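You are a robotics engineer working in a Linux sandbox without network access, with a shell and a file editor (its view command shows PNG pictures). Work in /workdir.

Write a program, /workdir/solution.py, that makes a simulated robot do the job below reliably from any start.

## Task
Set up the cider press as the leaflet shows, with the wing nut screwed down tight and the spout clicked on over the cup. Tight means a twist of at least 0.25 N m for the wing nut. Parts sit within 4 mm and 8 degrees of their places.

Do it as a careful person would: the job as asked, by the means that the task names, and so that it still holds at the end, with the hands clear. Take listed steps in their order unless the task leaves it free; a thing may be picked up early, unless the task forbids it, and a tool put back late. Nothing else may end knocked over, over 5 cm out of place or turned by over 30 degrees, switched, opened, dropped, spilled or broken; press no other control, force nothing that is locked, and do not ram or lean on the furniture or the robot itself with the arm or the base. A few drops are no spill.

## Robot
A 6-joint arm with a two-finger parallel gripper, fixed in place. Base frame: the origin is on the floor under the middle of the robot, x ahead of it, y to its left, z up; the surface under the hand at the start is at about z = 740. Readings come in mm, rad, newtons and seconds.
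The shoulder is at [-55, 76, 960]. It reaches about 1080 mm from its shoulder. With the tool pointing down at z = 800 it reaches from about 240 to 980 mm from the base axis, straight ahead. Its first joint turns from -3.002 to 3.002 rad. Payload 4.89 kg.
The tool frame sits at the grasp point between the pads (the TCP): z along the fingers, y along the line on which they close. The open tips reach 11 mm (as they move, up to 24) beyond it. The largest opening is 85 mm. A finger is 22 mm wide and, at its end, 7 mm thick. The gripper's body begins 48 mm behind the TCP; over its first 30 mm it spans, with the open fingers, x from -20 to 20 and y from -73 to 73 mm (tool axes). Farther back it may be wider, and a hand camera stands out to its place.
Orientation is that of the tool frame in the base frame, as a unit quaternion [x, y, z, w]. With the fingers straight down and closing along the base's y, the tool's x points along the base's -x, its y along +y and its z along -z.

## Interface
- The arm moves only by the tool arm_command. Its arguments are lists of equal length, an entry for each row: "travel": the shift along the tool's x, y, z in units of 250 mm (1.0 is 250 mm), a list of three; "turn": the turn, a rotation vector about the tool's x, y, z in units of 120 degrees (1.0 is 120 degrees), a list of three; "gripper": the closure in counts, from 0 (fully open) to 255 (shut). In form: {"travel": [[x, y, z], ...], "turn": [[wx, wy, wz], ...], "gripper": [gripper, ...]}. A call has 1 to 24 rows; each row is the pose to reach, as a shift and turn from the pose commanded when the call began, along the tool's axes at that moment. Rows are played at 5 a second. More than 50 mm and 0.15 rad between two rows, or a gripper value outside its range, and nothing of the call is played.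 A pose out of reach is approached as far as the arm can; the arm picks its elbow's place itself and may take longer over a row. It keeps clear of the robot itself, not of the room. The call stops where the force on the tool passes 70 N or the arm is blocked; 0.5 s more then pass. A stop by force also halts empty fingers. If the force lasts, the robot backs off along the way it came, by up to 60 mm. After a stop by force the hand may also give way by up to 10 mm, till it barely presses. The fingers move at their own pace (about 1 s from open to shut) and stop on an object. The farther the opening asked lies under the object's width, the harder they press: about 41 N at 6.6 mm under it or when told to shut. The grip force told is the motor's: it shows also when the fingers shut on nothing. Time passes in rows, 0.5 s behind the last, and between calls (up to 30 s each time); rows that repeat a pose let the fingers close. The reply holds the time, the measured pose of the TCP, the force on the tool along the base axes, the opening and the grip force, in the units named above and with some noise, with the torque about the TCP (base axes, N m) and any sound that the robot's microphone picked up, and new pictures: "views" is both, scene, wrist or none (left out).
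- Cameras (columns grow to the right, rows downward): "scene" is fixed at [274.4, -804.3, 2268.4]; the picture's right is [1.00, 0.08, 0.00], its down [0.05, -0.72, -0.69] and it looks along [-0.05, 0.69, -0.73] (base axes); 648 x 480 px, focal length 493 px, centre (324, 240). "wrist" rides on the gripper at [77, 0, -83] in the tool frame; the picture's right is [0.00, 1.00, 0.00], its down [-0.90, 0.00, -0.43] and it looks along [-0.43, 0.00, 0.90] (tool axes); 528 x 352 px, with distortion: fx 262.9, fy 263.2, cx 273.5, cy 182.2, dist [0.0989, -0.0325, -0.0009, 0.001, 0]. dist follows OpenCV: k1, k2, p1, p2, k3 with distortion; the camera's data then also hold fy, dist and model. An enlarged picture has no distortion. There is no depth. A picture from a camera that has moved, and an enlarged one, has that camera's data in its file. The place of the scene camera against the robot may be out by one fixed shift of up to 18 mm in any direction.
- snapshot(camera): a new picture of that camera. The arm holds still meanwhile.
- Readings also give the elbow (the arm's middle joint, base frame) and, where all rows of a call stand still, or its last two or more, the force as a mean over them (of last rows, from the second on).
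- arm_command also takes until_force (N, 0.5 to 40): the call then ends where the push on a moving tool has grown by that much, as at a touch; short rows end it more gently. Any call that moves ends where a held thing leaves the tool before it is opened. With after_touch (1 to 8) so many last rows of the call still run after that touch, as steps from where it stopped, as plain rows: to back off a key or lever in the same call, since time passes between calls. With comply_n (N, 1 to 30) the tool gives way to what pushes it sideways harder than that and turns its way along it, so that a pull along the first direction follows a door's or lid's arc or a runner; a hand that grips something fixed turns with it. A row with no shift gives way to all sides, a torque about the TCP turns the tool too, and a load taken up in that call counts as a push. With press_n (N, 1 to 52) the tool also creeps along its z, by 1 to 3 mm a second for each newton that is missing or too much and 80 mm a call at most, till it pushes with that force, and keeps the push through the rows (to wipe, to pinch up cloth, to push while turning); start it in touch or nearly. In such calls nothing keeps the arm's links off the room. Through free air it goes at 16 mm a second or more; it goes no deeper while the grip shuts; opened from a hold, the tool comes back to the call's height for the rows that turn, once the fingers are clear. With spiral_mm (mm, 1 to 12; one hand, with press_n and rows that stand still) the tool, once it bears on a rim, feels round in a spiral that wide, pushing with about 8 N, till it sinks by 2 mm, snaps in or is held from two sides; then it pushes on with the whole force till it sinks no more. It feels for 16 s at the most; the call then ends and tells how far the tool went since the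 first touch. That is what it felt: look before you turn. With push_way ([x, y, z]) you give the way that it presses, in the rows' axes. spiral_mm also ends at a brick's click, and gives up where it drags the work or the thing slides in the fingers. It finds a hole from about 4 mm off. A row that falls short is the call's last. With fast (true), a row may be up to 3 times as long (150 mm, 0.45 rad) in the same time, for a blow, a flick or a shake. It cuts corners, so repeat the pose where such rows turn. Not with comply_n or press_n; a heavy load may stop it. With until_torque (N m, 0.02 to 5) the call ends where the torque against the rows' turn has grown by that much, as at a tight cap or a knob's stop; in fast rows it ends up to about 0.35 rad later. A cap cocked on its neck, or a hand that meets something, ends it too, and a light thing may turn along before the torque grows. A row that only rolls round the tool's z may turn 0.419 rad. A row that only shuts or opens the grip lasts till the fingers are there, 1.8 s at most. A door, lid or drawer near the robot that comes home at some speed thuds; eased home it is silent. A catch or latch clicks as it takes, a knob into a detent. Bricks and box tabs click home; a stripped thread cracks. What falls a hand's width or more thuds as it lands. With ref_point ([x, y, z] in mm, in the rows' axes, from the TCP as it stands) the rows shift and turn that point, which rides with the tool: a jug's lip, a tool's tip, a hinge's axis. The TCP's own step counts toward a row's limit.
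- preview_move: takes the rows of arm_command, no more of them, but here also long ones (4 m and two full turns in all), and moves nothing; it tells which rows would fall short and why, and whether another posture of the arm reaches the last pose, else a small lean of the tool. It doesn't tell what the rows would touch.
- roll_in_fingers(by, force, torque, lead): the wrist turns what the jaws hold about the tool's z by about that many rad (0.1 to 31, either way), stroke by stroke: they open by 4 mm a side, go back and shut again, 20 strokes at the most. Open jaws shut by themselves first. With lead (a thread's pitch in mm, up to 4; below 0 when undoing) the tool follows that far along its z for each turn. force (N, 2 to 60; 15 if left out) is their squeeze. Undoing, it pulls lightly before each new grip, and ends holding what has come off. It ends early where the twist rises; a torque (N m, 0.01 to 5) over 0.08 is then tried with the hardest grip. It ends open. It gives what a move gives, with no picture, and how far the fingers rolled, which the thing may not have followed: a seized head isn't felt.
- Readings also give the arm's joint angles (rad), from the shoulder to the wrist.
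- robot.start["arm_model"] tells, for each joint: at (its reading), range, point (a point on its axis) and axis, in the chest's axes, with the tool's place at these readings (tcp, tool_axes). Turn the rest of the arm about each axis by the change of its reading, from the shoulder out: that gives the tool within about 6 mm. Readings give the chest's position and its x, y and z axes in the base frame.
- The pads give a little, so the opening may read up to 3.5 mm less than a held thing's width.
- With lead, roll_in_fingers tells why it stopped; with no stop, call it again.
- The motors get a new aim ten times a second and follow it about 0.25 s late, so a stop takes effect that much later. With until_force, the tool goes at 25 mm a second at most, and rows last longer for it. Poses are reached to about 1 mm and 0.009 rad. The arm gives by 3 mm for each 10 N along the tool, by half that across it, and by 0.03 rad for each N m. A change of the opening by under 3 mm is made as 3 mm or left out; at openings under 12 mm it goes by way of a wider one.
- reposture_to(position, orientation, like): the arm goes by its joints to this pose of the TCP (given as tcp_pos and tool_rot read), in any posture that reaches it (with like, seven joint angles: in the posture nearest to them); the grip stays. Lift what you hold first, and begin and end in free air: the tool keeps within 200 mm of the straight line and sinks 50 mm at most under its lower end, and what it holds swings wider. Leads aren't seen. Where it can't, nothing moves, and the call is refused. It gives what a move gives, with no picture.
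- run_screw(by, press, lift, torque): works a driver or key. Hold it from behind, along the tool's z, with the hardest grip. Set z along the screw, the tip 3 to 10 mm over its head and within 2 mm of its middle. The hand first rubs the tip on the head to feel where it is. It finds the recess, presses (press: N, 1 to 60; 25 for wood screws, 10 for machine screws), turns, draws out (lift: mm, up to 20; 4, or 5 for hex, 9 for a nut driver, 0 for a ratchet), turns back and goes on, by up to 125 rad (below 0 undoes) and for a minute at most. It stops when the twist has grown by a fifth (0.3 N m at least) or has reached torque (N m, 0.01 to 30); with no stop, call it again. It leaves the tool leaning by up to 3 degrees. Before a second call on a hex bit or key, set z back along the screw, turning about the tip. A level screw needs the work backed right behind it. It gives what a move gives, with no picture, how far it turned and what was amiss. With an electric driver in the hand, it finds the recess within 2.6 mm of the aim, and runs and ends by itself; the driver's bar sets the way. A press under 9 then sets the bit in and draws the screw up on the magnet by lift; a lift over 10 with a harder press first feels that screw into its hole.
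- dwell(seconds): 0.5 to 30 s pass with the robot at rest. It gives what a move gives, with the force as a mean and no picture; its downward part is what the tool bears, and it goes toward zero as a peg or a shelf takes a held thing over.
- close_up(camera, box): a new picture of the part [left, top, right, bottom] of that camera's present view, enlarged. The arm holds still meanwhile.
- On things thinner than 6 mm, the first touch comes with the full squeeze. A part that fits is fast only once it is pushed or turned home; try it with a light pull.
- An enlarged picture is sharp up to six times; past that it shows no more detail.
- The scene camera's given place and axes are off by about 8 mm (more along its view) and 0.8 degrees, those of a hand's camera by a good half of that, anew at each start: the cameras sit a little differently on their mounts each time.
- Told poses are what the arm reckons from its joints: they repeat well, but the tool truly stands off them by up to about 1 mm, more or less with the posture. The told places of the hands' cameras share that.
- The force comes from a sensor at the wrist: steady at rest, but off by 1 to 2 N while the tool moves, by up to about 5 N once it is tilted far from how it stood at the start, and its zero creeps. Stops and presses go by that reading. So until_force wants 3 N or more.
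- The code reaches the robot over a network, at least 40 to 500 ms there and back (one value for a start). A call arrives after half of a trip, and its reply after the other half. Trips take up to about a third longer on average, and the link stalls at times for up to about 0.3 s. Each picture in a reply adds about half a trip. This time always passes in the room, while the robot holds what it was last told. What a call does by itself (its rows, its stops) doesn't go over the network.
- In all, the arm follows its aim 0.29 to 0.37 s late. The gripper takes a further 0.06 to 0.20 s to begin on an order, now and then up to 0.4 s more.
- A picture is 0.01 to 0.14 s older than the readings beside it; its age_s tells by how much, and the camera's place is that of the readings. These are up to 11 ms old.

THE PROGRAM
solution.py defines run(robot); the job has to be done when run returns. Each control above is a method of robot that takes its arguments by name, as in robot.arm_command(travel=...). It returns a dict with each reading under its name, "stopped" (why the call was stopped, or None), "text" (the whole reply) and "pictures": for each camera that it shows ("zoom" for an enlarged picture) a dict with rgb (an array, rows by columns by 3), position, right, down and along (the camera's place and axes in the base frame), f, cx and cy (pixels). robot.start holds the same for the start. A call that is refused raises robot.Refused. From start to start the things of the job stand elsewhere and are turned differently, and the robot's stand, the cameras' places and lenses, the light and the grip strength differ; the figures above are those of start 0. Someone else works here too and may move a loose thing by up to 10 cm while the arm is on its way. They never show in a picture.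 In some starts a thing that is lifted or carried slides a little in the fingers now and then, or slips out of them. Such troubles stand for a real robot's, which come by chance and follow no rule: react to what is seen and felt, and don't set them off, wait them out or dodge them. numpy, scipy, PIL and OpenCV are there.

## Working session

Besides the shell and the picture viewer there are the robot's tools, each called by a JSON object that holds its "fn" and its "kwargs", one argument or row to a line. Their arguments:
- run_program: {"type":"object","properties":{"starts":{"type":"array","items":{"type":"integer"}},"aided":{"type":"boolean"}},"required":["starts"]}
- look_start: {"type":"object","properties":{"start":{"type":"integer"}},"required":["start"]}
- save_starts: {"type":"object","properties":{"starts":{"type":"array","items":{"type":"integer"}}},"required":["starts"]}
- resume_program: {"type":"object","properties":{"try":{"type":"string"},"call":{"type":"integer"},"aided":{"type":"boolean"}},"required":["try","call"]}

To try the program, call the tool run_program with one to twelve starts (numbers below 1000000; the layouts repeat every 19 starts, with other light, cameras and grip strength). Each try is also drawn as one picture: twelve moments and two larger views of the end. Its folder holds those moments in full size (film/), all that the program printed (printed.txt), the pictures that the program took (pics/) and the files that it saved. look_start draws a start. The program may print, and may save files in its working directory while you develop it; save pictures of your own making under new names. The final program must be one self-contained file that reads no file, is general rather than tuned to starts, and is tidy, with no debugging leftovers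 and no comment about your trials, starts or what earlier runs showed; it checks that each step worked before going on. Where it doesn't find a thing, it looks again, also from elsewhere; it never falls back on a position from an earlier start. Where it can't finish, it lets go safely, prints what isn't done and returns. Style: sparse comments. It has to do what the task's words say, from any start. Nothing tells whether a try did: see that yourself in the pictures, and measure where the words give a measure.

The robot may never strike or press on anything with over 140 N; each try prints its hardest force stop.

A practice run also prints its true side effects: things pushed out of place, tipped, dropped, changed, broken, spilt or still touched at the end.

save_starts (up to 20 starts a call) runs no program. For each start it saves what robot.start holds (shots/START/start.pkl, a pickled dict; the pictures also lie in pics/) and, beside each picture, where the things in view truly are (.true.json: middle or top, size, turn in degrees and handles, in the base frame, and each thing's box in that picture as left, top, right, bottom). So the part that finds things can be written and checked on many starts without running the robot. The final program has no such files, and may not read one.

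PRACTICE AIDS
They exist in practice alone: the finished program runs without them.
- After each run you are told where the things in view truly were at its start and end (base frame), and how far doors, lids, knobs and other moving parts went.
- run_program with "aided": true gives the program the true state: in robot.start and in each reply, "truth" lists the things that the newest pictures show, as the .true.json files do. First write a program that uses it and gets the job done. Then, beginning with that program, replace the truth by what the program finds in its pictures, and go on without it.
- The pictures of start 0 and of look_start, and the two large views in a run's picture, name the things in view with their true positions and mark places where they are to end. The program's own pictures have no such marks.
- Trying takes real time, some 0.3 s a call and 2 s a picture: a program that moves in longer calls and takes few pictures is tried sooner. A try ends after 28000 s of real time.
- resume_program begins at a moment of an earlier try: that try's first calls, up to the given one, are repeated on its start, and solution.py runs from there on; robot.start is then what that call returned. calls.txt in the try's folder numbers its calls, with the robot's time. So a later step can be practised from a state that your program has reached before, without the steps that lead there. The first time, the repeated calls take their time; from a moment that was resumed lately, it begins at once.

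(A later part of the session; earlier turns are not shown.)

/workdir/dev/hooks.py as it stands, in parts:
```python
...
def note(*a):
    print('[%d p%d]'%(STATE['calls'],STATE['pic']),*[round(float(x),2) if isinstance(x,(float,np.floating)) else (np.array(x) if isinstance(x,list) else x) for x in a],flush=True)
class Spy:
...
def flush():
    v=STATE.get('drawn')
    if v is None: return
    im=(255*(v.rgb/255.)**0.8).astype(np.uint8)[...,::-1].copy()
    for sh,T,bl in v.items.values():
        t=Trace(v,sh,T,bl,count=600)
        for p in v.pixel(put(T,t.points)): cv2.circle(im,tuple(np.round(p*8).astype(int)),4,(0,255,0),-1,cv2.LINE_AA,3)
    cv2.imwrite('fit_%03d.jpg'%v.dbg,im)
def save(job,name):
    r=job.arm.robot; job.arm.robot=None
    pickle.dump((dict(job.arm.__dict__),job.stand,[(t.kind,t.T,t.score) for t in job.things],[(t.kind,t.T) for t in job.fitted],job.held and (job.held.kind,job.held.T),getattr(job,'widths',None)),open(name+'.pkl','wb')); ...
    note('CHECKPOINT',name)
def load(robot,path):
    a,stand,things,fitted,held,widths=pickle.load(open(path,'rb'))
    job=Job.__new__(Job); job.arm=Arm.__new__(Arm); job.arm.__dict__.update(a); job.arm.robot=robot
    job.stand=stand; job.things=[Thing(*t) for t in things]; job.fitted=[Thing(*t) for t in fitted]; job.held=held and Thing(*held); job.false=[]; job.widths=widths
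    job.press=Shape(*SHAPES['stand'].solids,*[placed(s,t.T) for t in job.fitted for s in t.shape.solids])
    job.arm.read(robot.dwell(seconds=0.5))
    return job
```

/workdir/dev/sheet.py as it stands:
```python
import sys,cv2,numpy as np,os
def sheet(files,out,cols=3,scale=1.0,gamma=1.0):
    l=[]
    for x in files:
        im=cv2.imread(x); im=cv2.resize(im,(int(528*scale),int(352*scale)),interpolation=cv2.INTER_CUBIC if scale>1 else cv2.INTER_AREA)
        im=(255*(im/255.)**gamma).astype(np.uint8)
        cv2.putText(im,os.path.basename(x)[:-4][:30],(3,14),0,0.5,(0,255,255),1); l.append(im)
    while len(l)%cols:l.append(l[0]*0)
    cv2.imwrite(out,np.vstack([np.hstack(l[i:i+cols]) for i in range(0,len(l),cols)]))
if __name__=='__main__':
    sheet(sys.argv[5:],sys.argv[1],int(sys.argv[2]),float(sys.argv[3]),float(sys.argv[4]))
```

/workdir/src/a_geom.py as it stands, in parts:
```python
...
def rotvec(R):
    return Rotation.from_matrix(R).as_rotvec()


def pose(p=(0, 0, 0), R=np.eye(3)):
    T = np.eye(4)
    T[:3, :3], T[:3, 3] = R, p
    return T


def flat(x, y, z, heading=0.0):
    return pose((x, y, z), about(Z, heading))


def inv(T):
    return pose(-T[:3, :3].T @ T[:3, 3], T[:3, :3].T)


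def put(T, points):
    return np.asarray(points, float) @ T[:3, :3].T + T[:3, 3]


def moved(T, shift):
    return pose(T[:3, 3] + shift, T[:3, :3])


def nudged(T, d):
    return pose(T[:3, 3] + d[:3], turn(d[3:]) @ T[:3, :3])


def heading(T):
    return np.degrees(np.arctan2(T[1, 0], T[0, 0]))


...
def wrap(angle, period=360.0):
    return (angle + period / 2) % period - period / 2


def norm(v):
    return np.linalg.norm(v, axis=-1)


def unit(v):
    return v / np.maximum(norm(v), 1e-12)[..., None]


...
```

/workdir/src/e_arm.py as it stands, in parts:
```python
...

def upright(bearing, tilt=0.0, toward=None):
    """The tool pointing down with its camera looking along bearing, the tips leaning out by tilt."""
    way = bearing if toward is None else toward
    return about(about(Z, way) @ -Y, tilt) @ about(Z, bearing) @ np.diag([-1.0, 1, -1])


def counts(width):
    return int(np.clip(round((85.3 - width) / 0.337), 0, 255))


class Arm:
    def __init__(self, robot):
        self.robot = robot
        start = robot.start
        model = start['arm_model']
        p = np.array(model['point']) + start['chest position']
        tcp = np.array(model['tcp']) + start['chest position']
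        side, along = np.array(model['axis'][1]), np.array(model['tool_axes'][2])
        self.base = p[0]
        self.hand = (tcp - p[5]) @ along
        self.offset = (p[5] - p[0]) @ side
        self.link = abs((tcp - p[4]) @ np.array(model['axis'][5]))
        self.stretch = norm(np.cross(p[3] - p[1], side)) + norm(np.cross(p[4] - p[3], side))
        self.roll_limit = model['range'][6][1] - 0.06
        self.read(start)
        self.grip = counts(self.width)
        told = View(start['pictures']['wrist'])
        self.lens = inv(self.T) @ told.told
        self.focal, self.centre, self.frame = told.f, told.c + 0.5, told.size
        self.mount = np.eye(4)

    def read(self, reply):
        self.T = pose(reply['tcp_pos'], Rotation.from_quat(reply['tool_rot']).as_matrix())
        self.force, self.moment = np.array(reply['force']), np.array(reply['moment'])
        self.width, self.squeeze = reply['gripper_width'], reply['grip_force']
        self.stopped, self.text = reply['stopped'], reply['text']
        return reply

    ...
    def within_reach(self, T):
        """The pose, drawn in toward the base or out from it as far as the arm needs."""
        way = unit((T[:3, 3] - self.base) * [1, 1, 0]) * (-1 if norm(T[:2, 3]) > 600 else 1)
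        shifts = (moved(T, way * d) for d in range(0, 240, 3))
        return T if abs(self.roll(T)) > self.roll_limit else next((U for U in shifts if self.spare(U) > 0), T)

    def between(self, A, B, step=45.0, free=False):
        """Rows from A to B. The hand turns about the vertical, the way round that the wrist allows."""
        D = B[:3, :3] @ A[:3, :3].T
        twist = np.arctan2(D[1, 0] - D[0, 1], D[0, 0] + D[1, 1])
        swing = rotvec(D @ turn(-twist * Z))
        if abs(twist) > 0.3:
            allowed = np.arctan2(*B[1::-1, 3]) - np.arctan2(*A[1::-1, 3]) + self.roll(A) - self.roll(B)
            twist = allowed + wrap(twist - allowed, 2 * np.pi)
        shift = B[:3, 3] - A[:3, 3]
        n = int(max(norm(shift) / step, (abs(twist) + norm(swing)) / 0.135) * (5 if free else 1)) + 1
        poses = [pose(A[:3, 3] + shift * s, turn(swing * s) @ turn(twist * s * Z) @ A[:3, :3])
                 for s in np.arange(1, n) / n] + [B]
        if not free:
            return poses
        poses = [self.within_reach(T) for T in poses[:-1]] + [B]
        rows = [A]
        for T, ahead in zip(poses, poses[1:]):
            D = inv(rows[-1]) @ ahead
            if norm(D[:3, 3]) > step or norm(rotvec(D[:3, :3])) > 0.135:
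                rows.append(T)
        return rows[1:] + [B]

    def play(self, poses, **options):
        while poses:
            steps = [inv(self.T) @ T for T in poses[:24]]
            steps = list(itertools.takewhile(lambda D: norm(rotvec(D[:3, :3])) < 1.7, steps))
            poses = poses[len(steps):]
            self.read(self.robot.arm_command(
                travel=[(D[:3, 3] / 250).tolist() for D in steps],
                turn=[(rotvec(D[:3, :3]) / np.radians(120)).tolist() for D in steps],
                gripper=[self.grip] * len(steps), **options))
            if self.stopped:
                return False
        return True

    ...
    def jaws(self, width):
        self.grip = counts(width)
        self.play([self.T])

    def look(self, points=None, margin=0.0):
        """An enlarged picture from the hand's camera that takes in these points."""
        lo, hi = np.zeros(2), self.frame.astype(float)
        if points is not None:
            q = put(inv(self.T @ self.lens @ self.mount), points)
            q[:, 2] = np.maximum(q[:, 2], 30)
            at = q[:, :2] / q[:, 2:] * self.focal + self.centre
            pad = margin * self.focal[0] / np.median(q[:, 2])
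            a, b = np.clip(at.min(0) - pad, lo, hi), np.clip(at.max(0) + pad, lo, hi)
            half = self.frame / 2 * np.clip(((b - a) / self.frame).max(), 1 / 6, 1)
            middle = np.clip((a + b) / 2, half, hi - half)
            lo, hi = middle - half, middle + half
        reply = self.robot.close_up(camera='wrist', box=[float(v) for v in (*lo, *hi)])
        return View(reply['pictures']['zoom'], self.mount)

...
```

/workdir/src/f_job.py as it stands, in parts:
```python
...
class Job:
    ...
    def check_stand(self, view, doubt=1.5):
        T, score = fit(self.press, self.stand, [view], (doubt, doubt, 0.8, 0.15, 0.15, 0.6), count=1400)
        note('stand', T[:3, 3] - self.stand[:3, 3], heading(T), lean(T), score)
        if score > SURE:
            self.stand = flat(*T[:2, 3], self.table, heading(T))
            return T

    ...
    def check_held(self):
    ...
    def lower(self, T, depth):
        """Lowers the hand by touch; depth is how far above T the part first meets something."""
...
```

View /tmp/a.png

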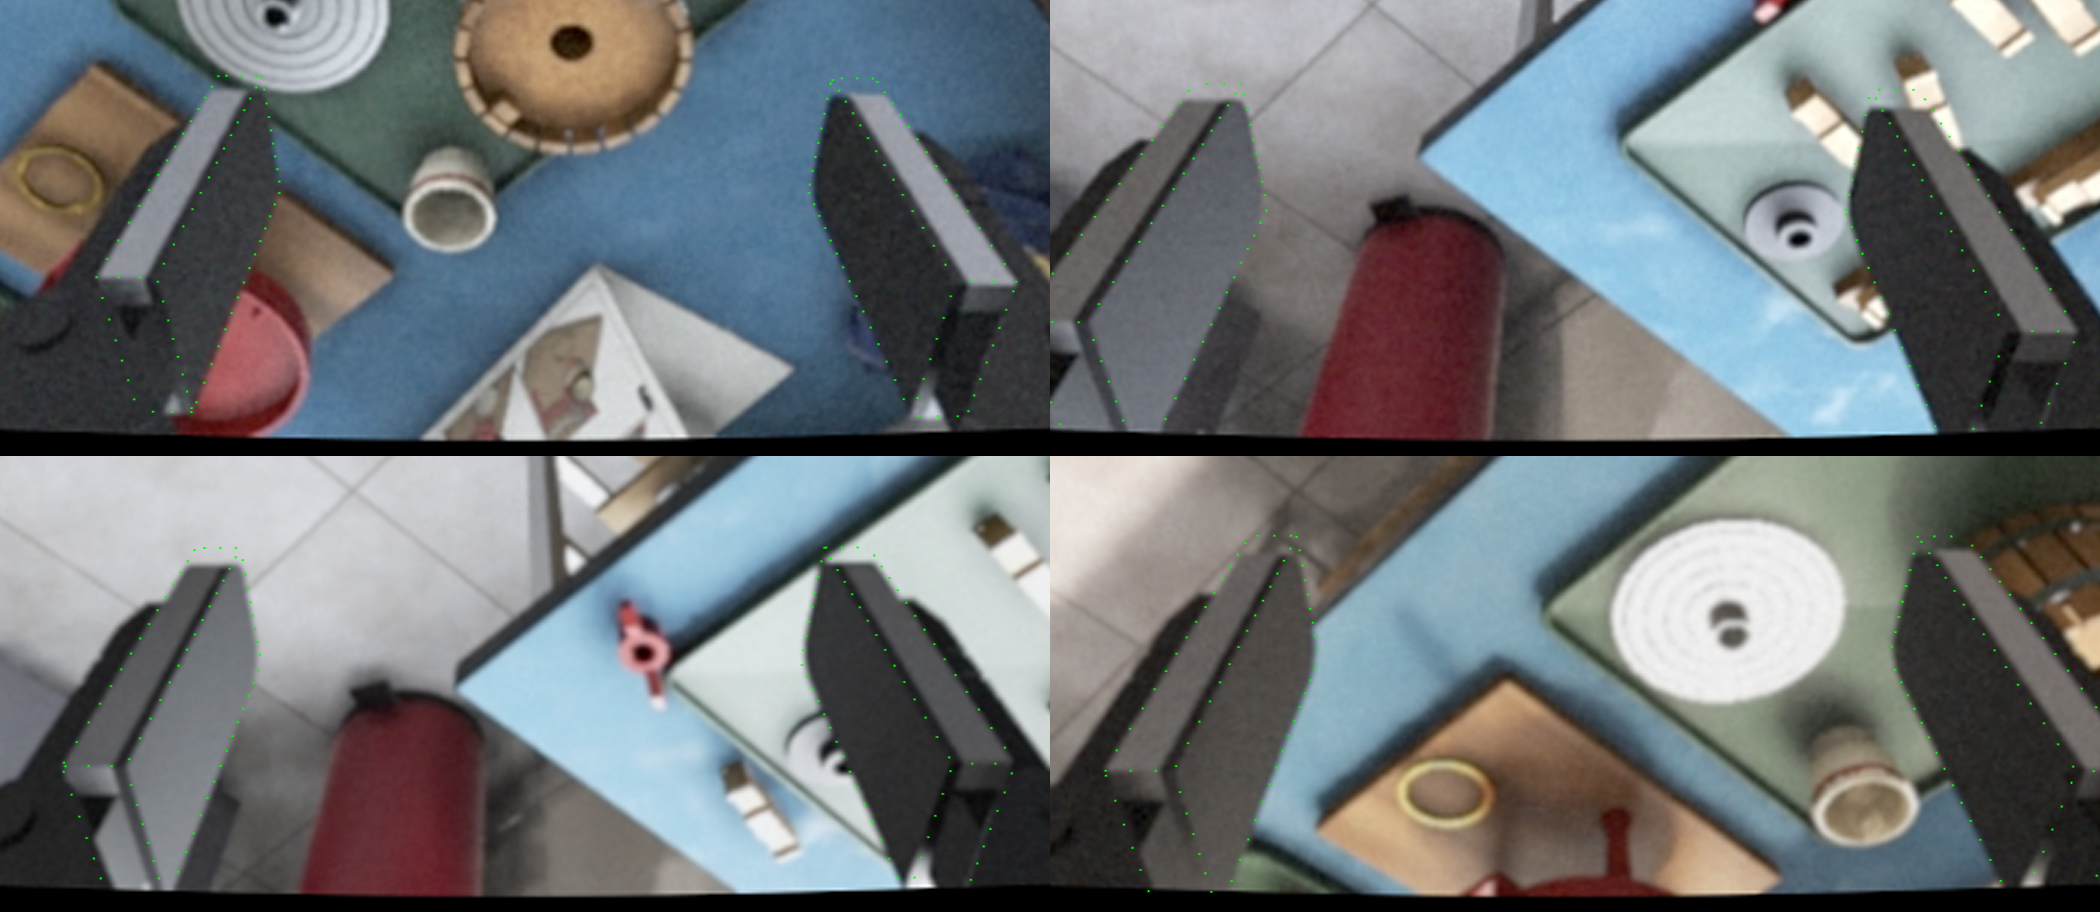

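```bash
cd /workdir; cat > solution.py <<'E'
exec(open('/workdir/dev/hooks.py').read())
def run(robot):
    job=load(Spy(robot),'/workdir/runs/009_start0/n2.pkl'); arm=job.arm
    H=pickle.load(open('/workdir/runs/009_start0/n0.pkl','rb'))[4][1]
    try:
        axis=flat(*(arm.T@job.held.T)[:3,3])
        def turned(T,a): return axis@flat(0,0,0,-a)@inv(axis)@T
        N=arm.T@job.held.T
        for k in range(14):
            arm.jaws(85)
            A=N@flat(0,0,0,180)@inv(H)
            arm.go(A)
            m0=arm.moment.copy()
            arm.jaws(60)
            note('closed',arm.width,arm.force,arm.moment,m0,arm.T[:3,3]-A[:3,3])
            B=arm.T; z0=B[2,3]
            if N[2,3]-job.table>208.2:
                arm.play([turned(B,a) for a in np.linspace(0,180,25)[1:]],press_n=4,until_torque=0.2)
                note('stroke',k,arm.T[2,3]-z0,arm.force,arm.moment,arm.stopped)
                N=moved(turned(N,180),Z*(arm.T[2,3]-z0))
                if k%3==0:
                    job.held.T=inv(arm.T)@N; job.check_held(); N=arm.T@job.held.T; N=flat(*axis[:2,3],N[2,3],heading(N)); note('nut z',N[2,3]-job.table)
            else:
                save(job,'t%d'%k)
                for a in range(4,181,4):
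                    arm.play([turned(moved(B,-Z*a/180),a)]*3)
                    note('slow',a,wrap(heading(B)-heading(arm.T)),arm.T[2,3]-z0,arm.force,arm.moment)
                    if arm.moment[2]>0.6: return
                N=moved(turned(N,180),-Z)
    finally: flush()
E
```

```text
(no output)
```

{"fn": "resume_program", "kwargs": {
  "try": "009_start0",
  "call": 264
}}

```text
start 0: the program crashed; ended at 629 s after 49 calls; force stops 0; side effects: none; picture: runs/010_start0/film.png
truly, at the start (base frame, mm): cider press stand middle [614.0, 317.0, 852.0], turned -45.0 degrees; drain plate middle [421.0, 414.0, 756.0], turned -45.0 degrees; apple pulp basket middle [412.0, 582.0, 783.0], turned -45.0 degrees; half board middle [818.0, 228.0, 760.0], turned -45.0 degrees; half board middle [914.0, 132.0, 760.0], turned -45.0 degrees; press block middle [690.0, 163.0, 757.0], turned 45.0 degrees; press block middle [724.0, 129.0, 757.0], turned 45.0 degrees; press block middle [746.0, 50.0, 757.0], turned -24.0 degrees; press block middle [815.0, 141.0, 757.0], turned 147.0 degrees; pressure plate middle [872.0, 45.0, 756.0], turned -45.0 degrees; cider cup middle [552.0, 511.0, 766.0], turned 120.0 degrees; wing nut middle [822.0, -89.0, 754.0], turned -3.0 degrees; juice spout middle [270.0, 487.0, 758.0], turned 22.0 degrees; painted tray middle [412.0, 504.0, 747.0], turned -45.0 degrees; coffee jug middle [337.0, 973.0, 975.0], turned 45.0 degrees
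truly, at the end (base frame, mm): cider press stand middle [614.0, 317.0, 852.0], turned -45.0 degrees; drain plate middle [637.0, 341.0, 818.0], turned -45.0 degrees; apple pulp basket middle [638.0, 340.0, 849.0], turned -45.0 degrees; half board middle [659.0, 363.0, 885.0], turned -45.0 degrees; half board middle [616.0, 320.0, 885.0], turned 135.0 degrees; press block middle [654.0, 358.0, 916.0], turned 135.0 degrees; press block middle [621.0, 358.0, 902.0], turned 45.0 degrees; press block middle [621.0, 324.0, 916.0], turned -44.0 degrees; press block middle [655.0, 324.0, 902.0], turned -135.0 degrees; pressure plate middle [638.0, 341.0, 937.0], turned 45.0 degrees; cider cup middle [552.0, 511.0, 766.0], turned 120.0 degrees; wing nut middle [638.0, 341.0, 969.0], turned 87.0 degrees; juice spout middle [270.0, 487.0, 758.0], turned 22.0 degrees; cider press leaflet middle [864.0, 571.0, 873.0], turned -34.0 degrees; painted tray middle [801.0, 115.0, 747.0], turned -45.0 degrees; painted tray middle [412.0, 504.0, 747.0], turned -45.0 degrees
5 -1.8  0.3] [0.1  0.04 0.07]
[28 p1] slow 20 20.16 -0.3 [ 0.2 -1.2 -0.2] [0.01 0.03 0.07]
[29 p1] slow 24 23.73 -0.3 [ 0.1 -0.3  0.1] [0.01 0.01 0.07]
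[30 p1] slow 28 28.11 -0.2 [ 0.4 -0.5 -0.1] [0.06 0.06 0.04]
[31 p1] slow 32 31.92 -0.2 [-0.4 -1.3  0.3] [ 0.   -0.02  0.07]
[32 p1] slow 36 36.21 -0.1 [ 0.3 -0.4  0.6] [0.04 0.05 0.04]
[33 p1] slow 40 40.11 -0.2 [ 0.1 -0.3  0.4] [0.02 0.   0.06]
[34 p1] slow 44 43.87 -0.2 [ 0.4 -0.2  0.5] [0.06 0.01 0.06]
[35 p1] slow 48 48.04 -0.2 [0.7 0.2 0.2] [0.04 0.   0.06]
[36 p1] slow 52 51.76 -0.2 [ 0.5 -0.5  0.3] [0.08 0.03 0.06]
[37 p1] slow 56 56.09 -0.3 [0.  0.7 0. ] [ 0.01 -0.06  0.08]
[38 p1] slow 60 60.0 -0.3 [1.  0.5 0. ] [0.   0.05 0.07]
[39 p1] slow 64 63.79 -0.3 [ 0.1 -0.3  0.1] [ 0.09 -0.08  0.06]
[40 p1] slow 68 68.24 -0.3 [-0.2 -0.1  0.2] [ 0.03 -0.06  0.08]
[41 p1] slow 72 71.99 -0.5 [ 0.3 -0.4  0.2] [0.07 0.02 0.04]
[42 p1] slow 76 76.1 -0.4 [-0.3 -0.6  0.3] [ 0.06 -0.04  0.07]
[43 p1] slow 80 79.91 -0.4 [ 0.3 -0.8  0.5] [ 0.1  -0.01  0.05]
[44 p1] slow 84 84.11 -0.4 [ 0.8 -0.5  0.2] [ 0.08 -0.04  0.07]
[45 p1] slow 88 87.95 -0.3 [1.  0.5 0.1] [ 0.   -0.04  0.08]
[46 p1] slow 92 91.85 -1.6 [1.1 0.4 0.6] [-0.02 -0.01  0.07]
[47 p1] slow 96 94.68 0.4 [ 0.3  0.3 -0.1] [-0.04  0.04  0.03]
[48 p1] slow 100 95.15 -0.6 [-0.1 -0.3 -0.2] [ 0.02 -0.02  0.04]
Traceback (most recent call last):
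  File "solution.py", line 26, in run
    arm.play([turned(moved(B,-Z*a/180),a)]*3)
    ~~~~~~~~^^^^^^^^^^^^^^^^^^^^^^^^^^^^^^^^^
  File "/workdir/src/e_arm.py", line 93, in play
    self.read(self.robot.arm_command(
              ~~~~~~~~~~~~~~~~~~~~~~^
  File "<string>", line 12, in g
Refused: row 1 steps farther than a row can; nothing moved
```

```bash
cd /workdir; head -22 runs/010_start0/printed.txt | cut -c1-250; grep -A1 "^\[[2-9]\] \|^\[4[678]\]" runs/010_start0/log.txt | sed 's/| elbow.*| chest axes: \[\[1.0, 0.0, 0.0\], \[0.0, 1.0, 0.0\], \[0.0, 0.0, 1.0\]\]//' | cut -c1-480
```

```text
[5 p0] closed 73.6 [-2.4 -1.5  1.3] [-0.03  0.1   0.04] [-0.03 -0.02  0.03] [-0.24 -0.41 -0.08]
[7 p0] stroke 0 -1.1 [ 8.9 -0.9  6.2] [ 0.08 -0.04  0.09] None
[8 p1] held [ 0.2   0.   -0.36] [0.31 0.12 0.19] 0.84
[8 p1] nut z 215.89
[11 p1] closed 73.6 [16.4 10.5  7.2] [-0.06  0.02  0.04] [0.06 0.07 0.07] [1.06 2.58 1.76]
[13 p1] stroke 1 0.4 [14.5 12.   4.5] [-0.06 -0.12  0.05] None
[18 p1] closed 60.3 [ 0.1 -0.1  0.4] [0.   0.02 0.03] [0.04 0.02 0.03] [-0.05  0.04  0.56]
[20 p1] stroke 2 -12.1 [ 0.1 -1.2  0.8] [ 0.1  -0.01  0.09] None
[23 p1] closed 60.3 [ 0.2 -0.6  0.5] [0.08 0.02 0.04] [0.05 0.01 0.05] [-0.14  0.28  0.56]
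[23 p1] CHECKPOINT t3
[24 p1] slow 4 3.91 0.0 [ 0.1 -1.8  0.3] [ 0.08 -0.04  0.08]
[25 p1] slow 8 7.73 -0.1 [ 0.6 -1.1  0.5] [-0.01  0.05  0.07]
[26 p1] slow 12 12.08 -0.1 [ 0.3 -1.2 -0.1] [-0.01  0.02  0.08]
[27 p1] slow 16 16.01 -0.3 [ 0.5 -1.8  0.3] [0.1  0.04 0.07]
[28 p1] slow 20 20.16 -0.3 [ 0.2 -1.2 -0.2] [0.01 0.03 0.07]
[29 p1] slow 24 23.73 -0.3 [ 0.1 -0.3  0.1] [0.01 0.01 0.07]
[30 p1] slow 28 28.11 -0.2 [ 0.4 -0.5 -0.1] [0.06 0.06 0.04]
[31 p1] slow 32 31.92 -0.2 [-0.4 -1.3  0.3] [ 0.   -0.02  0.07]
[32 p1] slow 36 36.21 -0.1 [ 0.3 -0.4  0.6] [0.04 0.05 0.04]
[33 p1] slow 40 40.11 -0.2 [ 0.1 -0.3  0.4] [0.02 0.   0.06]
[34 p1] slow 44 43.87 -0.2 [ 0.4 -0.2  0.5] [0.06 0.01 0.06]
[35 p1] slow 48 48.04 -0.2 [0.7 0.2 0.2] [0.04 0.   0.06]
[2] arm_command {}
   clock: 534.2 | tcp_pos: [637.7, 341.0, 985.9] | tool_rot: [0.506, 0.862, 0.003, -0.003] | force: [-0.1, -0.2, 0.4] | mean force: [-0.02, -0.08, 0.37] | moment: [0.04, -0.01, 0.05] | gripper_width: 85.3 | grip_force: 0.0 | joint angles: [0.328, 0.443, 0.0, 1.429, 1.873, 1.562, 1.391] 
[3] arm_command {}
   clock: 537.6 | tcp_pos: [638.1, 339.7, 984.6] | tool_rot: [-0.256, 0.967, 0.002, -0.015] | force: [0.0, -0.3, 0.1] | moment: [0.05, 0.0, 0.04] | gripper_width: 85.3 | grip_force: 0.1 | joint angles: [0.328, 0.459, 0.0, 1.401, 1.831, 1.566, -0.19] 
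[4] arm_command {}
   clock: 541.2 | tcp_pos: [638.7, 340.7, 985.5] | tool_rot: [0.862, -0.506, -0.008, 0.004] | force: [-0.1, 0.2, -0.1] | moment: [-0.03, -0.02, 0.03] | gripper_width: 85.3 | grip_force: 0.1 | joint angles: [0.328, 0.454, 0.0, 1.408, 1.845, 1.564, -1.752] 
[5] arm_command {}
   clock: 542.9 | tcp_pos: [638.1, 340.4, 986.1] | tool_rot: [0.862, -0.507, -0.009, 0.005] | force: [-2.4, -1.5, 1.3] | mean force: [-1.74, -1.03, 0.88] | moment: [-0.03, 0.1, 0.04] | gripper_width: 73.6 | grip_force: 40.7 | joint angles: [0.328, 0.454, 0.0, 1.407, 1.841, 1.564, -1.751] | elbow: [234.1, 67.0, 1341.9] | joints allow a turn about the tool's z of: [4.712, -1.222] | chest position: [-0.1, -0.0, 960.1] | chest axes: [[1.0, 0.0, 0.0001], [0.0, 1.0, 0.0001], [-0.00
[6] arm_command {'press_n': 4, 'until_torque': 0.2}
   clock: 546.4 | tcp_pos: [637.6, 340.4, 985.6] | tool_rot: [-0.251, 0.968, 0.01, 0.006] | force: [2.4, 3.2, 4.1] | moment: [-0.01, 0.0, 0.09] | gripper_width: 73.6 | grip_force: 40.7 | joint angles: [0.325, 0.435, 0.0, 1.445, 1.894, 1.552, -0.185] | elbow: [228.0, 64.0, 1344.9] | joints allow a turn about the tool's z of: [3.142, -2.793] | chest position: [-0.0, -0.0, 960.1] | chest axes: [[1.0, 0.0, 0.0], [0.0, 1.0, -0.0001], [0.0, 0.0001, 1.0]]
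[7] arm_command {'press_n': 4, 'until_torque': 0.2}
   clock: 549.9 | tcp_pos: [637.3, 340.8, 985.0] | tool_rot: [0.507, 0.862, 0.005, 0.01] | force: [8.9, -0.9, 6.2] | moment: [0.08, -0.04, 0.09] | gripper_width: 73.6 | grip_force: 41.3 | joint angles: [0.335, 0.435, 0.0, 1.449, 1.904, 1.58, 1.4] | elbow: [226.9, 66.0, 1344.9] | joints allow a turn about the tool's z of: [1.571, -4.363] | chest position: [0.2, -0.0, 960.1] | chest axes: [[1.0, 0.0, -0.0003], [0.0, 1.0, 0.0], [0.0003, 0.0, 1.0]]
[8] close_up {'camera': 'wrist', 'box': [178.26029489252187, 169.15458707874782, 380.7467816788013, 304.14557826960083]}
   2.65 times; it has an f, cx and cy of its own
[9] arm_command {}
   clock: 552.8 | tcp_pos: [637.3, 341.2, 985.0] | tool_rot: [0.508, 0.861, 0.006, 0.011] | force: [-0.5, -0.5, 0.1] | mean force: [-0.13, -0.33, 0.2] | moment: [0.08, -0.07, 0.02] | gripper_width: 85.3 | grip_force: 0.0 | joint angles: [0.337, 0.436, 0.0, 1.449, 1.906, 1.581, 1.401] 
--
[46] arm_command {}
   clock: 625.1 | tcp_pos: [637.3, 343.1, 972.7] | tool_rot: [0.972, 0.234, -0.003, 0.008] | force: [1.1, 0.4, 0.6] | mean force: [1.24, -0.18, 0.75] | moment: [-0.02, -0.01, 0.07] | gripper_width: 60.3 | grip_force: 0.7 | joint angles: [0.34, 0.461, 0.0, 1.433, 1.887, 1.587, 3.009] 
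[47] arm_command {}
   clock: 626.8 | tcp_pos: [637.5, 341.0, 974.7] | tool_rot: [0.978, 0.21, -0.004, 0.008] | force: [0.3, 0.3, -0.1] | mean force: [0.28, 0.1, -0.07] | moment: [-0.04, 0.04, 0.03] | gripper_width: 60.3 | grip_force: 0.0 | joint angles: [0.337, 0.457, 0.0, 1.433, 1.881, 1.585, 3.056] 
[48] arm_command {}
   clock: 628.0 | tcp_pos: [637.2, 339.8, 973.7] | tool_rot: [0.979, 0.206, -0.003, 0.003] | force: [-0.1, -0.3, -0.2] | moment: [0.02, -0.02, 0.04] | gripper_width: 60.3 | grip_force: 0.0 | joint angles: [0.333, 0.456, 0.0, 1.44, 1.888, 1.576, 3.061] 
```

```bash
cd /workdir; grep -A1 "^\[1[0-8]\] " runs/010_start0/log.txt | sed 's/| elbow.*| chest axes: [^|]*//; s/| elbow.*//' | cut -c1-420; python3 dev/sheet.py /tmp/a.png 3 1.0 1 runs/009_start0/fit_0{06,07,08,11,12}.jpg runs/010_start0/fit_001.jpg
```

```text
[10] arm_command {}
   clock: 554.2 | tcp_pos: [630.7, 341.2, 983.2] | tool_rot: [0.504, 0.864, 0.0, 0.003] | force: [1.5, 1.1, -0.3] | moment: [0.06, 0.07, 0.07] | gripper_width: 85.3 | grip_force: 0.7 | joint angles: [0.339, 0.431, 0.0, 1.454, 1.89, 1.576, 1.395] 
[11] arm_command {}
   clock: 555.9 | tcp_pos: [635.6, 344.0, 987.2] | tool_rot: [0.506, 0.862, 0.008, 0.008] | force: [16.4, 10.5, 7.2] | mean force: [11.79, 7.49, 4.44] | moment: [-0.06, 0.02, 0.04] | gripper_width: 73.6 | grip_force: 40.9 | joint angles: [0.337, 0.431, 0.0, 1.447, 1.901, 1.573, 1.398] 
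[12] arm_command {'press_n': 4, 'until_torque': 0.2}
   clock: 559.3 | tcp_pos: [639.5, 341.9, 987.3] | tool_rot: [0.967, 0.254, -0.003, 0.013] | force: [18.2, 9.2, 4.5] | moment: [0.07, -0.13, 0.07] | gripper_width: 73.6 | grip_force: 40.9 | joint angles: [0.34, 0.452, 0.0, 1.407, 1.852, 1.595, 2.971] 
[13] arm_command {'press_n': 4, 'until_torque': 0.2}
   clock: 560.6 | tcp_pos: [639.1, 340.9, 987.6] | tool_rot: [0.978, 0.207, -0.001, 0.011] | force: [14.5, 12.0, 4.5] | moment: [-0.06, -0.12, 0.05] | gripper_width: 73.6 | grip_force: 41.0 | joint angles: [0.339, 0.45, 0.0, 1.41, 1.857, 1.592, 3.063] 
[14] arm_command {}
   clock: 563.1 | tcp_pos: [640.6, 342.6, 986.7] | tool_rot: [0.978, 0.207, 0.0, 0.012] | force: [0.0, 0.0, 0.8] | mean force: [0.2, 0.07, 0.55] | moment: [-0.02, 0.0, 0.03] | gripper_width: 85.3 | grip_force: 0.0 | joint angles: [0.342, 0.456, 0.0, 1.407, 1.859, 1.593, 3.065] 
[15] arm_command {}
   clock: 566.6 | tcp_pos: [633.1, 338.5, 983.8] | tool_rot: [0.537, 0.844, 0.006, 0.005] | force: [-0.2, -0.1, 0.3] | moment: [0.02, -0.02, 0.04] | gripper_width: 85.3 | grip_force: 0.1 | joint angles: [0.332, 0.426, 0.0, 1.463, 1.904, 1.571, 1.463] 
[16] arm_command {}
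   clock: 570.0 | tcp_pos: [639.2, 341.2, 985.9] | tool_rot: [-0.236, 0.972, 0.017, 0.003] | force: [0.5, -0.4, 0.2] | moment: [0.04, 0.05, 0.04] | gripper_width: 85.3 | grip_force: 0.2 | joint angles: [0.319, 0.44, 0.0, 1.435, 1.883, 1.538, -0.157] 
[17] arm_command {}
   clock: 573.6 | tcp_pos: [638.2, 340.8, 986.4] | tool_rot: [0.863, -0.506, -0.005, 0.002] | force: [0.2, -0.3, 0.4] | moment: [0.04, 0.02, 0.03] | gripper_width: 85.3 | grip_force: 0.1 | joint angles: [0.33, 0.45, 0.0, 1.415, 1.855, 1.566, -1.751] 
[18] arm_command {}
   clock: 575.3 | tcp_pos: [638.2, 340.8, 986.4] | tool_rot: [0.862, -0.507, -0.005, 0.002] | force: [0.1, -0.1, 0.4] | mean force: [0.18, -0.08, 0.53] | moment: [0.0, 0.02, 0.03] | gripper_width: 60.3 | grip_force: 0.1 | joint angles: [0.33, 0.45, 0.0, 1.415, 1.855, 1.566, -1.749] 
```

View /tmp/a.png

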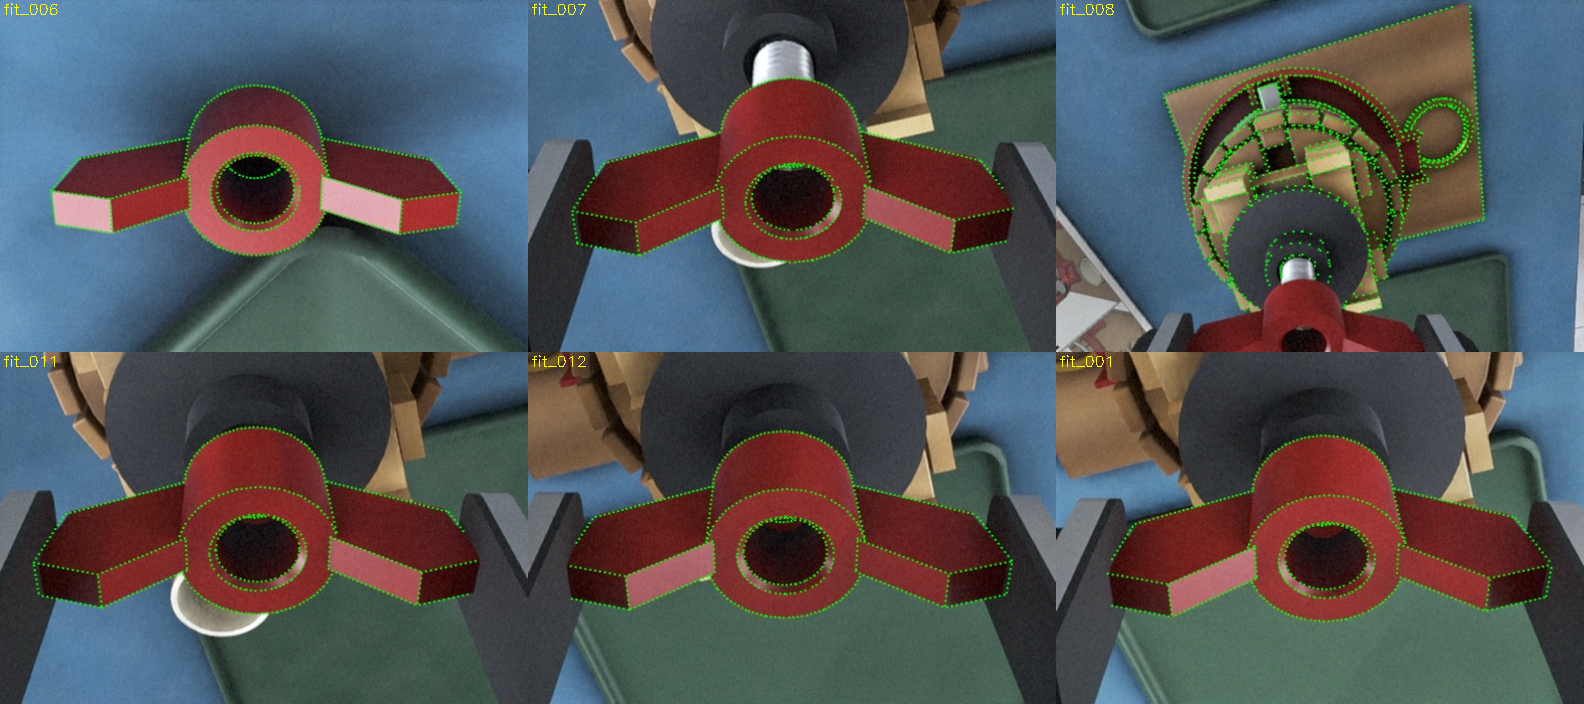

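```bash
cd /workdir; cat > solution.py <<'E'
exec(open('/workdir/dev/hooks.py').read())
def run(robot):
    arm=Arm(robot)
    C=[arm.T.copy()]
    def raw(poses,**o):
        st=[inv(C[0])@T for T in poses]
        arm.read(robot.arm_command(travel=[(D[:3,3]/250).tolist() for D in st],turn=[(rotvec(D[:3,:3])/np.radians(120)).tolist() for D in st],gripper=[0]*len(st),**o)); C[0]=poses[-1]
    def err(): return np.r_[arm.T[:3,3]-C[0][:3,3],1000*rotvec(arm.T[:3,:3]@C[0][:3,:3].T)].round(1)
    raw(arm.between(C[0],pose([640,340,1060],upright(0))))
    rs=np.random.default_rng(1)
    def show(tag):
        e=err(); arm.read(robot.dwell(seconds=1)); e1=err(); arm.read(robot.dwell(seconds=3)); print(tag,e,e1,err())
    show('arrive')
    for size in (20,20,3,3,1,1,.5,.5):
        d=unit(rs.normal(size=3)*[1,1,.3])*size
        raw([moved(C[0],d)]*2); show(f'{d}')
    for k in range(4):
        raw([moved(C[0],-Z*i) for i in range(1,9)]); print('down',err())
    for k in range(8):
        raw([flat(*C[0][:3,3],a*(1 if k<4 else -1))@flat(*-C[0][:3,3])@C[0] for a in (22.5,45)]); print('roll',err())
E
```

```text
(no output)
```

{"fn": "run_program", "kwargs": {
  "starts": [0]
}}

```text
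start 0: the program ran to its end; ended at 92 s after 39 calls; force stops 0; side effects: none; picture: runs/011_start0/film.png
truly, at the start (base frame, mm): cider press stand middle [614.0, 317.0, 852.0], turned -45.0 degrees; drain plate middle [421.0, 414.0, 756.0], turned -45.0 degrees; apple pulp basket middle [412.0, 582.0, 783.0], turned -45.0 degrees; half board middle [818.0, 228.0, 760.0], turned -45.0 degrees; half board middle [914.0, 132.0, 760.0], turned -45.0 degrees; press block middle [690.0, 163.0, 757.0], turned 45.0 degrees; press block middle [724.0, 129.0, 757.0], turned 45.0 degrees; press block middle [746.0, 50.0, 757.0], turned -24.0 degrees; press block middle [815.0, 141.0, 757.0], turned 147.0 degrees; pressure plate middle [872.0, 45.0, 756.0], turned -45.0 degrees; cider cup middle [552.0, 511.0, 766.0], turned 120.0 degrees; wing nut middle [822.0, -89.0, 754.0], turned -3.0 degrees; juice spout middle [270.0, 487.0, 758.0], turned 22.0 degrees; painted tray middle [412.0, 504.0, 747.0], turned -45.0 degrees; coffee jug middle [337.0, 973.0, 975.0], turned 45.0 degrees
truly, at the end (base frame, mm): cider press stand middle [614.0, 317.0, 852.0], turned -45.0 degrees; drain plate middle [421.0, 414.0, 756.0], turned -45.0 degrees; apple pulp basket middle [412.0, 582.0, 783.0], turned -45.0 degrees; half board middle [818.0, 228.0, 760.0], turned -45.0 degrees; half board middle [914.0, 132.0, 760.0], turned -45.0 degrees; press block middle [690.0, 163.0, 757.0], turned 45.0 degrees; press block middle [724.0, 129.0, 757.0], turned 45.0 degrees; press block middle [746.0, 50.0, 757.0], turned -24.0 degrees; press block middle [815.0, 141.0, 757.0], turned 147.0 degrees; pressure plate middle [872.0, 45.0, 756.0], turned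 -45.0 degrees; cider cup middle [552.0, 511.0, 766.0], turned 120.0 degrees; wing nut middle [822.0, -89.0, 754.0], turned -3.0 degrees; juice spout middle [270.0, 487.0, 758.0], turned 22.0 degrees; cider press leaflet middle [864.0, 571.0, 873.0], turned -34.0 degrees; painted tray middle [412.0, 504.0, 747.0], turned -45.0 degrees; painted tray middle [801.0, 115.0, 747.0], turned -45.0 degrees
arrive [-1.1  0.4  0.2  0.   2.   0. ] [-1.1  0.5  0.1  0.   2.   0. ] [-1.1  0.5  0.1  0.   2.   0. ]
[ 7.71 18.32  2.21] [ 0.4 -0.7 -0.1  0.   2.   0. ] [ 0.4 -0.7 -0.2  0.   2.   0. ] [ 0.4 -0.7 -0.2  0.   2.   0. ]
[-16.37  11.37   1.68] [ 0.2 -0.2  0.  -2.   2.   0. ] [ 0.3 -0.3  0.   0.   2.   0. ] [ 0.3 -0.3  0.   0.   2.   0. ]
[-2.02  2.18  0.41] [ 0.3 -0.8 -0.6  0.   2.   0. ] [ 0.3 -0.8 -0.6  0.   2.   0. ] [ 0.3 -0.9 -0.6  0.   2.   0. ]
[2.61 0.25 1.46] [-0.  -0.7 -0.8  0.   2.   0. ] [-0.1 -0.7 -0.8  0.   2.   0. ] [-0.1 -0.7 -0.8  0.   2.   0. ]
[-0.96 -0.21 -0.19] [-0.3 -0.4 -0.5  0.   2.   0. ] [-0.3 -0.4 -0.6  0.   2.   0. ] [-0.3 -0.4 -0.6  0.   2.   0. ]
[ 0.99  0.07 -0.14] [ 0.2 -0.5 -0.5  0.   2.   0. ] [ 0.1 -0.5 -0.5  0.   2.   0. ] [ 0.1 -0.5 -0.5  0.   2.   0. ]
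[-0.47 -0.16  0.  ] [ 0.6 -0.3 -0.5  0.   2.   0. ] [ 0.6 -0.3 -0.4  0.   2.   0. ] [ 0.6 -0.3 -0.5  0.   2.   0. ]
[-0.1   0.48  0.11] [ 0.5  0.5 -0.7  0.   2.   0. ] [ 0.5  0.4 -0.7  0.   2.   0. ] [ 0.5  0.4 -0.7  0.   2.   0. ]
down [ 0.3  0.3 -0.5  0.   2.   0. ]
down [ 0.5  0.3 -0.6  0.   2.   0. ]
down [ 0.2 -0.5 -0.   0.   2.   0. ]
down [-0.4 -0.3 -0.4  0.   2.   0. ]
roll [-0.2 -0.2 -0.1  1.8  0.8  0.5]
roll [-0.1 -0.2 -0.1 -0.   2.8  7.1]
roll [-0.1 -0.1 -0.1 -0.3  4.5  4. ]
roll [-0.1 -0.1 -0.  -4.   4.   6. ]
roll [-0.1 -0.1 -0.1  0.8  1.8 -6.8]
roll [-0.1 -0.  -0.1 -0.   2.8 -1.4]
roll [-0.2 -0.  -0.2  1.8  0.8  0.5]
roll [-0.2 -0.  -0.2 -2.  -0.  -4. ]
```

```bash
cd /workdir; python3 -c "
import json; c=json.load(open('runs/009_start0/pics/'+sorted(__import__('os').listdir('runs/009_start0/pics'))[-2])); print(c)"
python3 - <<'E'
s=open('/workdir/src/e_arm.py').read()
a=s.index('    def play('); b=s.index('    def look(')
s=s[:a]+'''    def follow(self, rows, in_air):
        """Keeps track of the commanded pose, which the tool meets only to about a millimetre."""
        before, self.aim = self.aim, rows[-1]
        if self.stopped:
            fine = [T for A, B in zip([before] + rows, rows) for T in self.between(A, B, 0.1, turning=0.002)]
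            self.aim = min(fine, key=lambda T: norm(apart(self.T, T) * [1, 1, 1, 100, 100, 100]))
            self.doubt = self.doubt + np.outer(*[apart(rows[-1], before) / (len(fine) + 1) * 5] * 2)
        carried = np.eye(6)
        carried[:3, 3:] = np.cross(self.aim[:3, 3] - before[:3, 3], np.eye(3))
        self.doubt = carried @ self.doubt @ carried.T + JITTER / 100
        miss = apart(self.T, self.aim)
        if (in_air or self.stopped) and (norm(miss[:3]) > 4 or norm(miss[3:]) > 0.04):
            self.aim, self.doubt = self.T, JITTER
        elif in_air:
            gain = self.doubt @ np.linalg.inv(self.doubt + JITTER)
            self.aim, self.doubt = nudged(self.aim, gain @ miss), self.doubt - gain @ self.doubt

    def play(self, poses, in_air=False, **options):
        while poses:
            steps = [inv(self.aim) @ T for T in poses[:24]]
            steps = list(itertools.takewhile(lambda D: norm(rotvec(D[:3, :3])) < 1.7, steps))
            rows, poses = poses[:len(steps)], poses[len(steps):]
            self.read(self.robot.arm_command(
                travel=[(D[:3, 3] / 250).tolist() for D in steps],
                turn=[(rotvec(D[:3, :3]) / np.radians(120)).tolist() for D in steps],
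                gripper=[self.grip] * len(steps), **options))
            self.follow(rows, in_air and not self.stopped)
            if self.stopped or (poses and norm(apart(self.aim, rows[-1]) * [1, 1, 1, 300, 300, 300]) > 4):
                return False
        return True

    def go(self, *targets, step=45.0, free=False, **options):
        rows, last = [], self.aim
        for T in targets:
            rows += self.between(last, T, step, free)
            last = T
        return self.play(rows + [last], in_air=not options, **options)

    def lift(self, height, step=25.0):
        self.go(self.within_reach(moved(self.aim, height * Z)), step=step)

    def jaws(self, width):
        self.grip = counts(width)
        self.play([self.aim])

'''+s[b:]
s=s.replace("def between(self, A, B, step=45.0, free=False):","def between(self, A, B, step=45.0, free=False, turning=0.13):")
s=s.replace("(abs(twist) + norm(swing)) / 0.135)","(abs(twist) + norm(swing)) / turning)").replace("norm(rotvec(D[:3, :3])) > 0.135:","norm(rotvec(D[:3, :3])) > turning:")
s=s.replace("        self.grip = counts(self.width)\n","        self.aim, self.doubt, self.grip = self.T, JITTER, counts(self.width)\n")
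s=s.replace("def upright(","JITTER = np.diag([0.45] * 3 + [0.004] * 3) ** 2\n\n\ndef upright(")
open('/workdir/src/e_arm.py','w').write(s)
s=open('/workdir/src/a_geom.py').read()
s=s.replace('''def heading(T):''','''def apart(T, U):
    """The nudge that takes U to T."""
    return np.r_[T[:3, 3] - U[:3, 3], rotvec(T[:3, :3] @ U[:3, :3].T)]


def heading(T):''')
open('/workdir/src/a_geom.py','w').write(s)
E
cat > solution.py <<'E'
exec(open('/workdir/dev/hooks.py').read())
def run(robot):
    job=load(Spy(robot),'/workdir/runs/009_start0/n0.pkl'); arm=job.arm
    arm.aim,arm.doubt=arm.T,JITTER
    try:
        for k in range(4): arm.go(moved(arm.aim,Z*(3 if k%2 else -3)+Z*2))
        kind,seat,entry=STEPS[9]
        job.check_held(); S=job.check_stand(job.look(put(job.stand,job.press.v),10))
        H=job.held.T
        N=S@flat(0,0,206.8,heading(inv(S)@arm.T@H)); T=N@inv(H)
        arm.go(moved(T,25*Z))
        left=job.lower(T,entry-seat[2,3])
        axis=flat(*N[:3,3])
        def turned(T,a,dz=0): return axis@flat(0,0,-a/180+dz,-a)@inv(axis)@T
        A=arm.aim
        for k in range(14):
            pre=-1.5*(k<2)
            if left>1.9:
                arm.play([turned(A,a,pre) for a in np.linspace(0,180,27)[1:]],until_torque=0.2)
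                note('stroke',k,arm.T[:3,3]-arm.aim[:3,3],arm.force,arm.moment,arm.stopped)
                if k%3==0:
                    job.check_held(); note('nut z',(arm.T@job.held.T)[2,3]-job.table-206.8,left-1)
            else:
                save(job,'t%d'%k)
                for a in range(3,181,3):
                    arm.play([turned(A,a)]*3)
                    note('slow',a,wrap(heading(A)-heading(arm.T)),arm.T[2,3]-T[2,3],arm.force,arm.moment)
                    if arm.moment[2]>0.6:
                        job.check_held(); note('nut z',(arm.T@job.held.T)[2,3]-job.table); return
            left-=1; A=moved(A,-Z)
            arm.jaws(85); arm.go(A); m0=arm.moment.copy(); arm.jaws(60)
            note('closed',arm.width,arm.force,arm.moment,m0,arm.T[:3,3]-A[:3,3])
    finally: flush()
E
```

```text
{'position': [598.4, 407.5, 1069.7], 'right': [0.8726, 0.4883, 0.0042], 'down': [0.441, -0.7916, 0.423], 'along': [0.2099, -0.3673, -0.9061], 'f': 699.4, 'cx': 235.2, 'cy': 29.1, 'age_s': 0.04}
```

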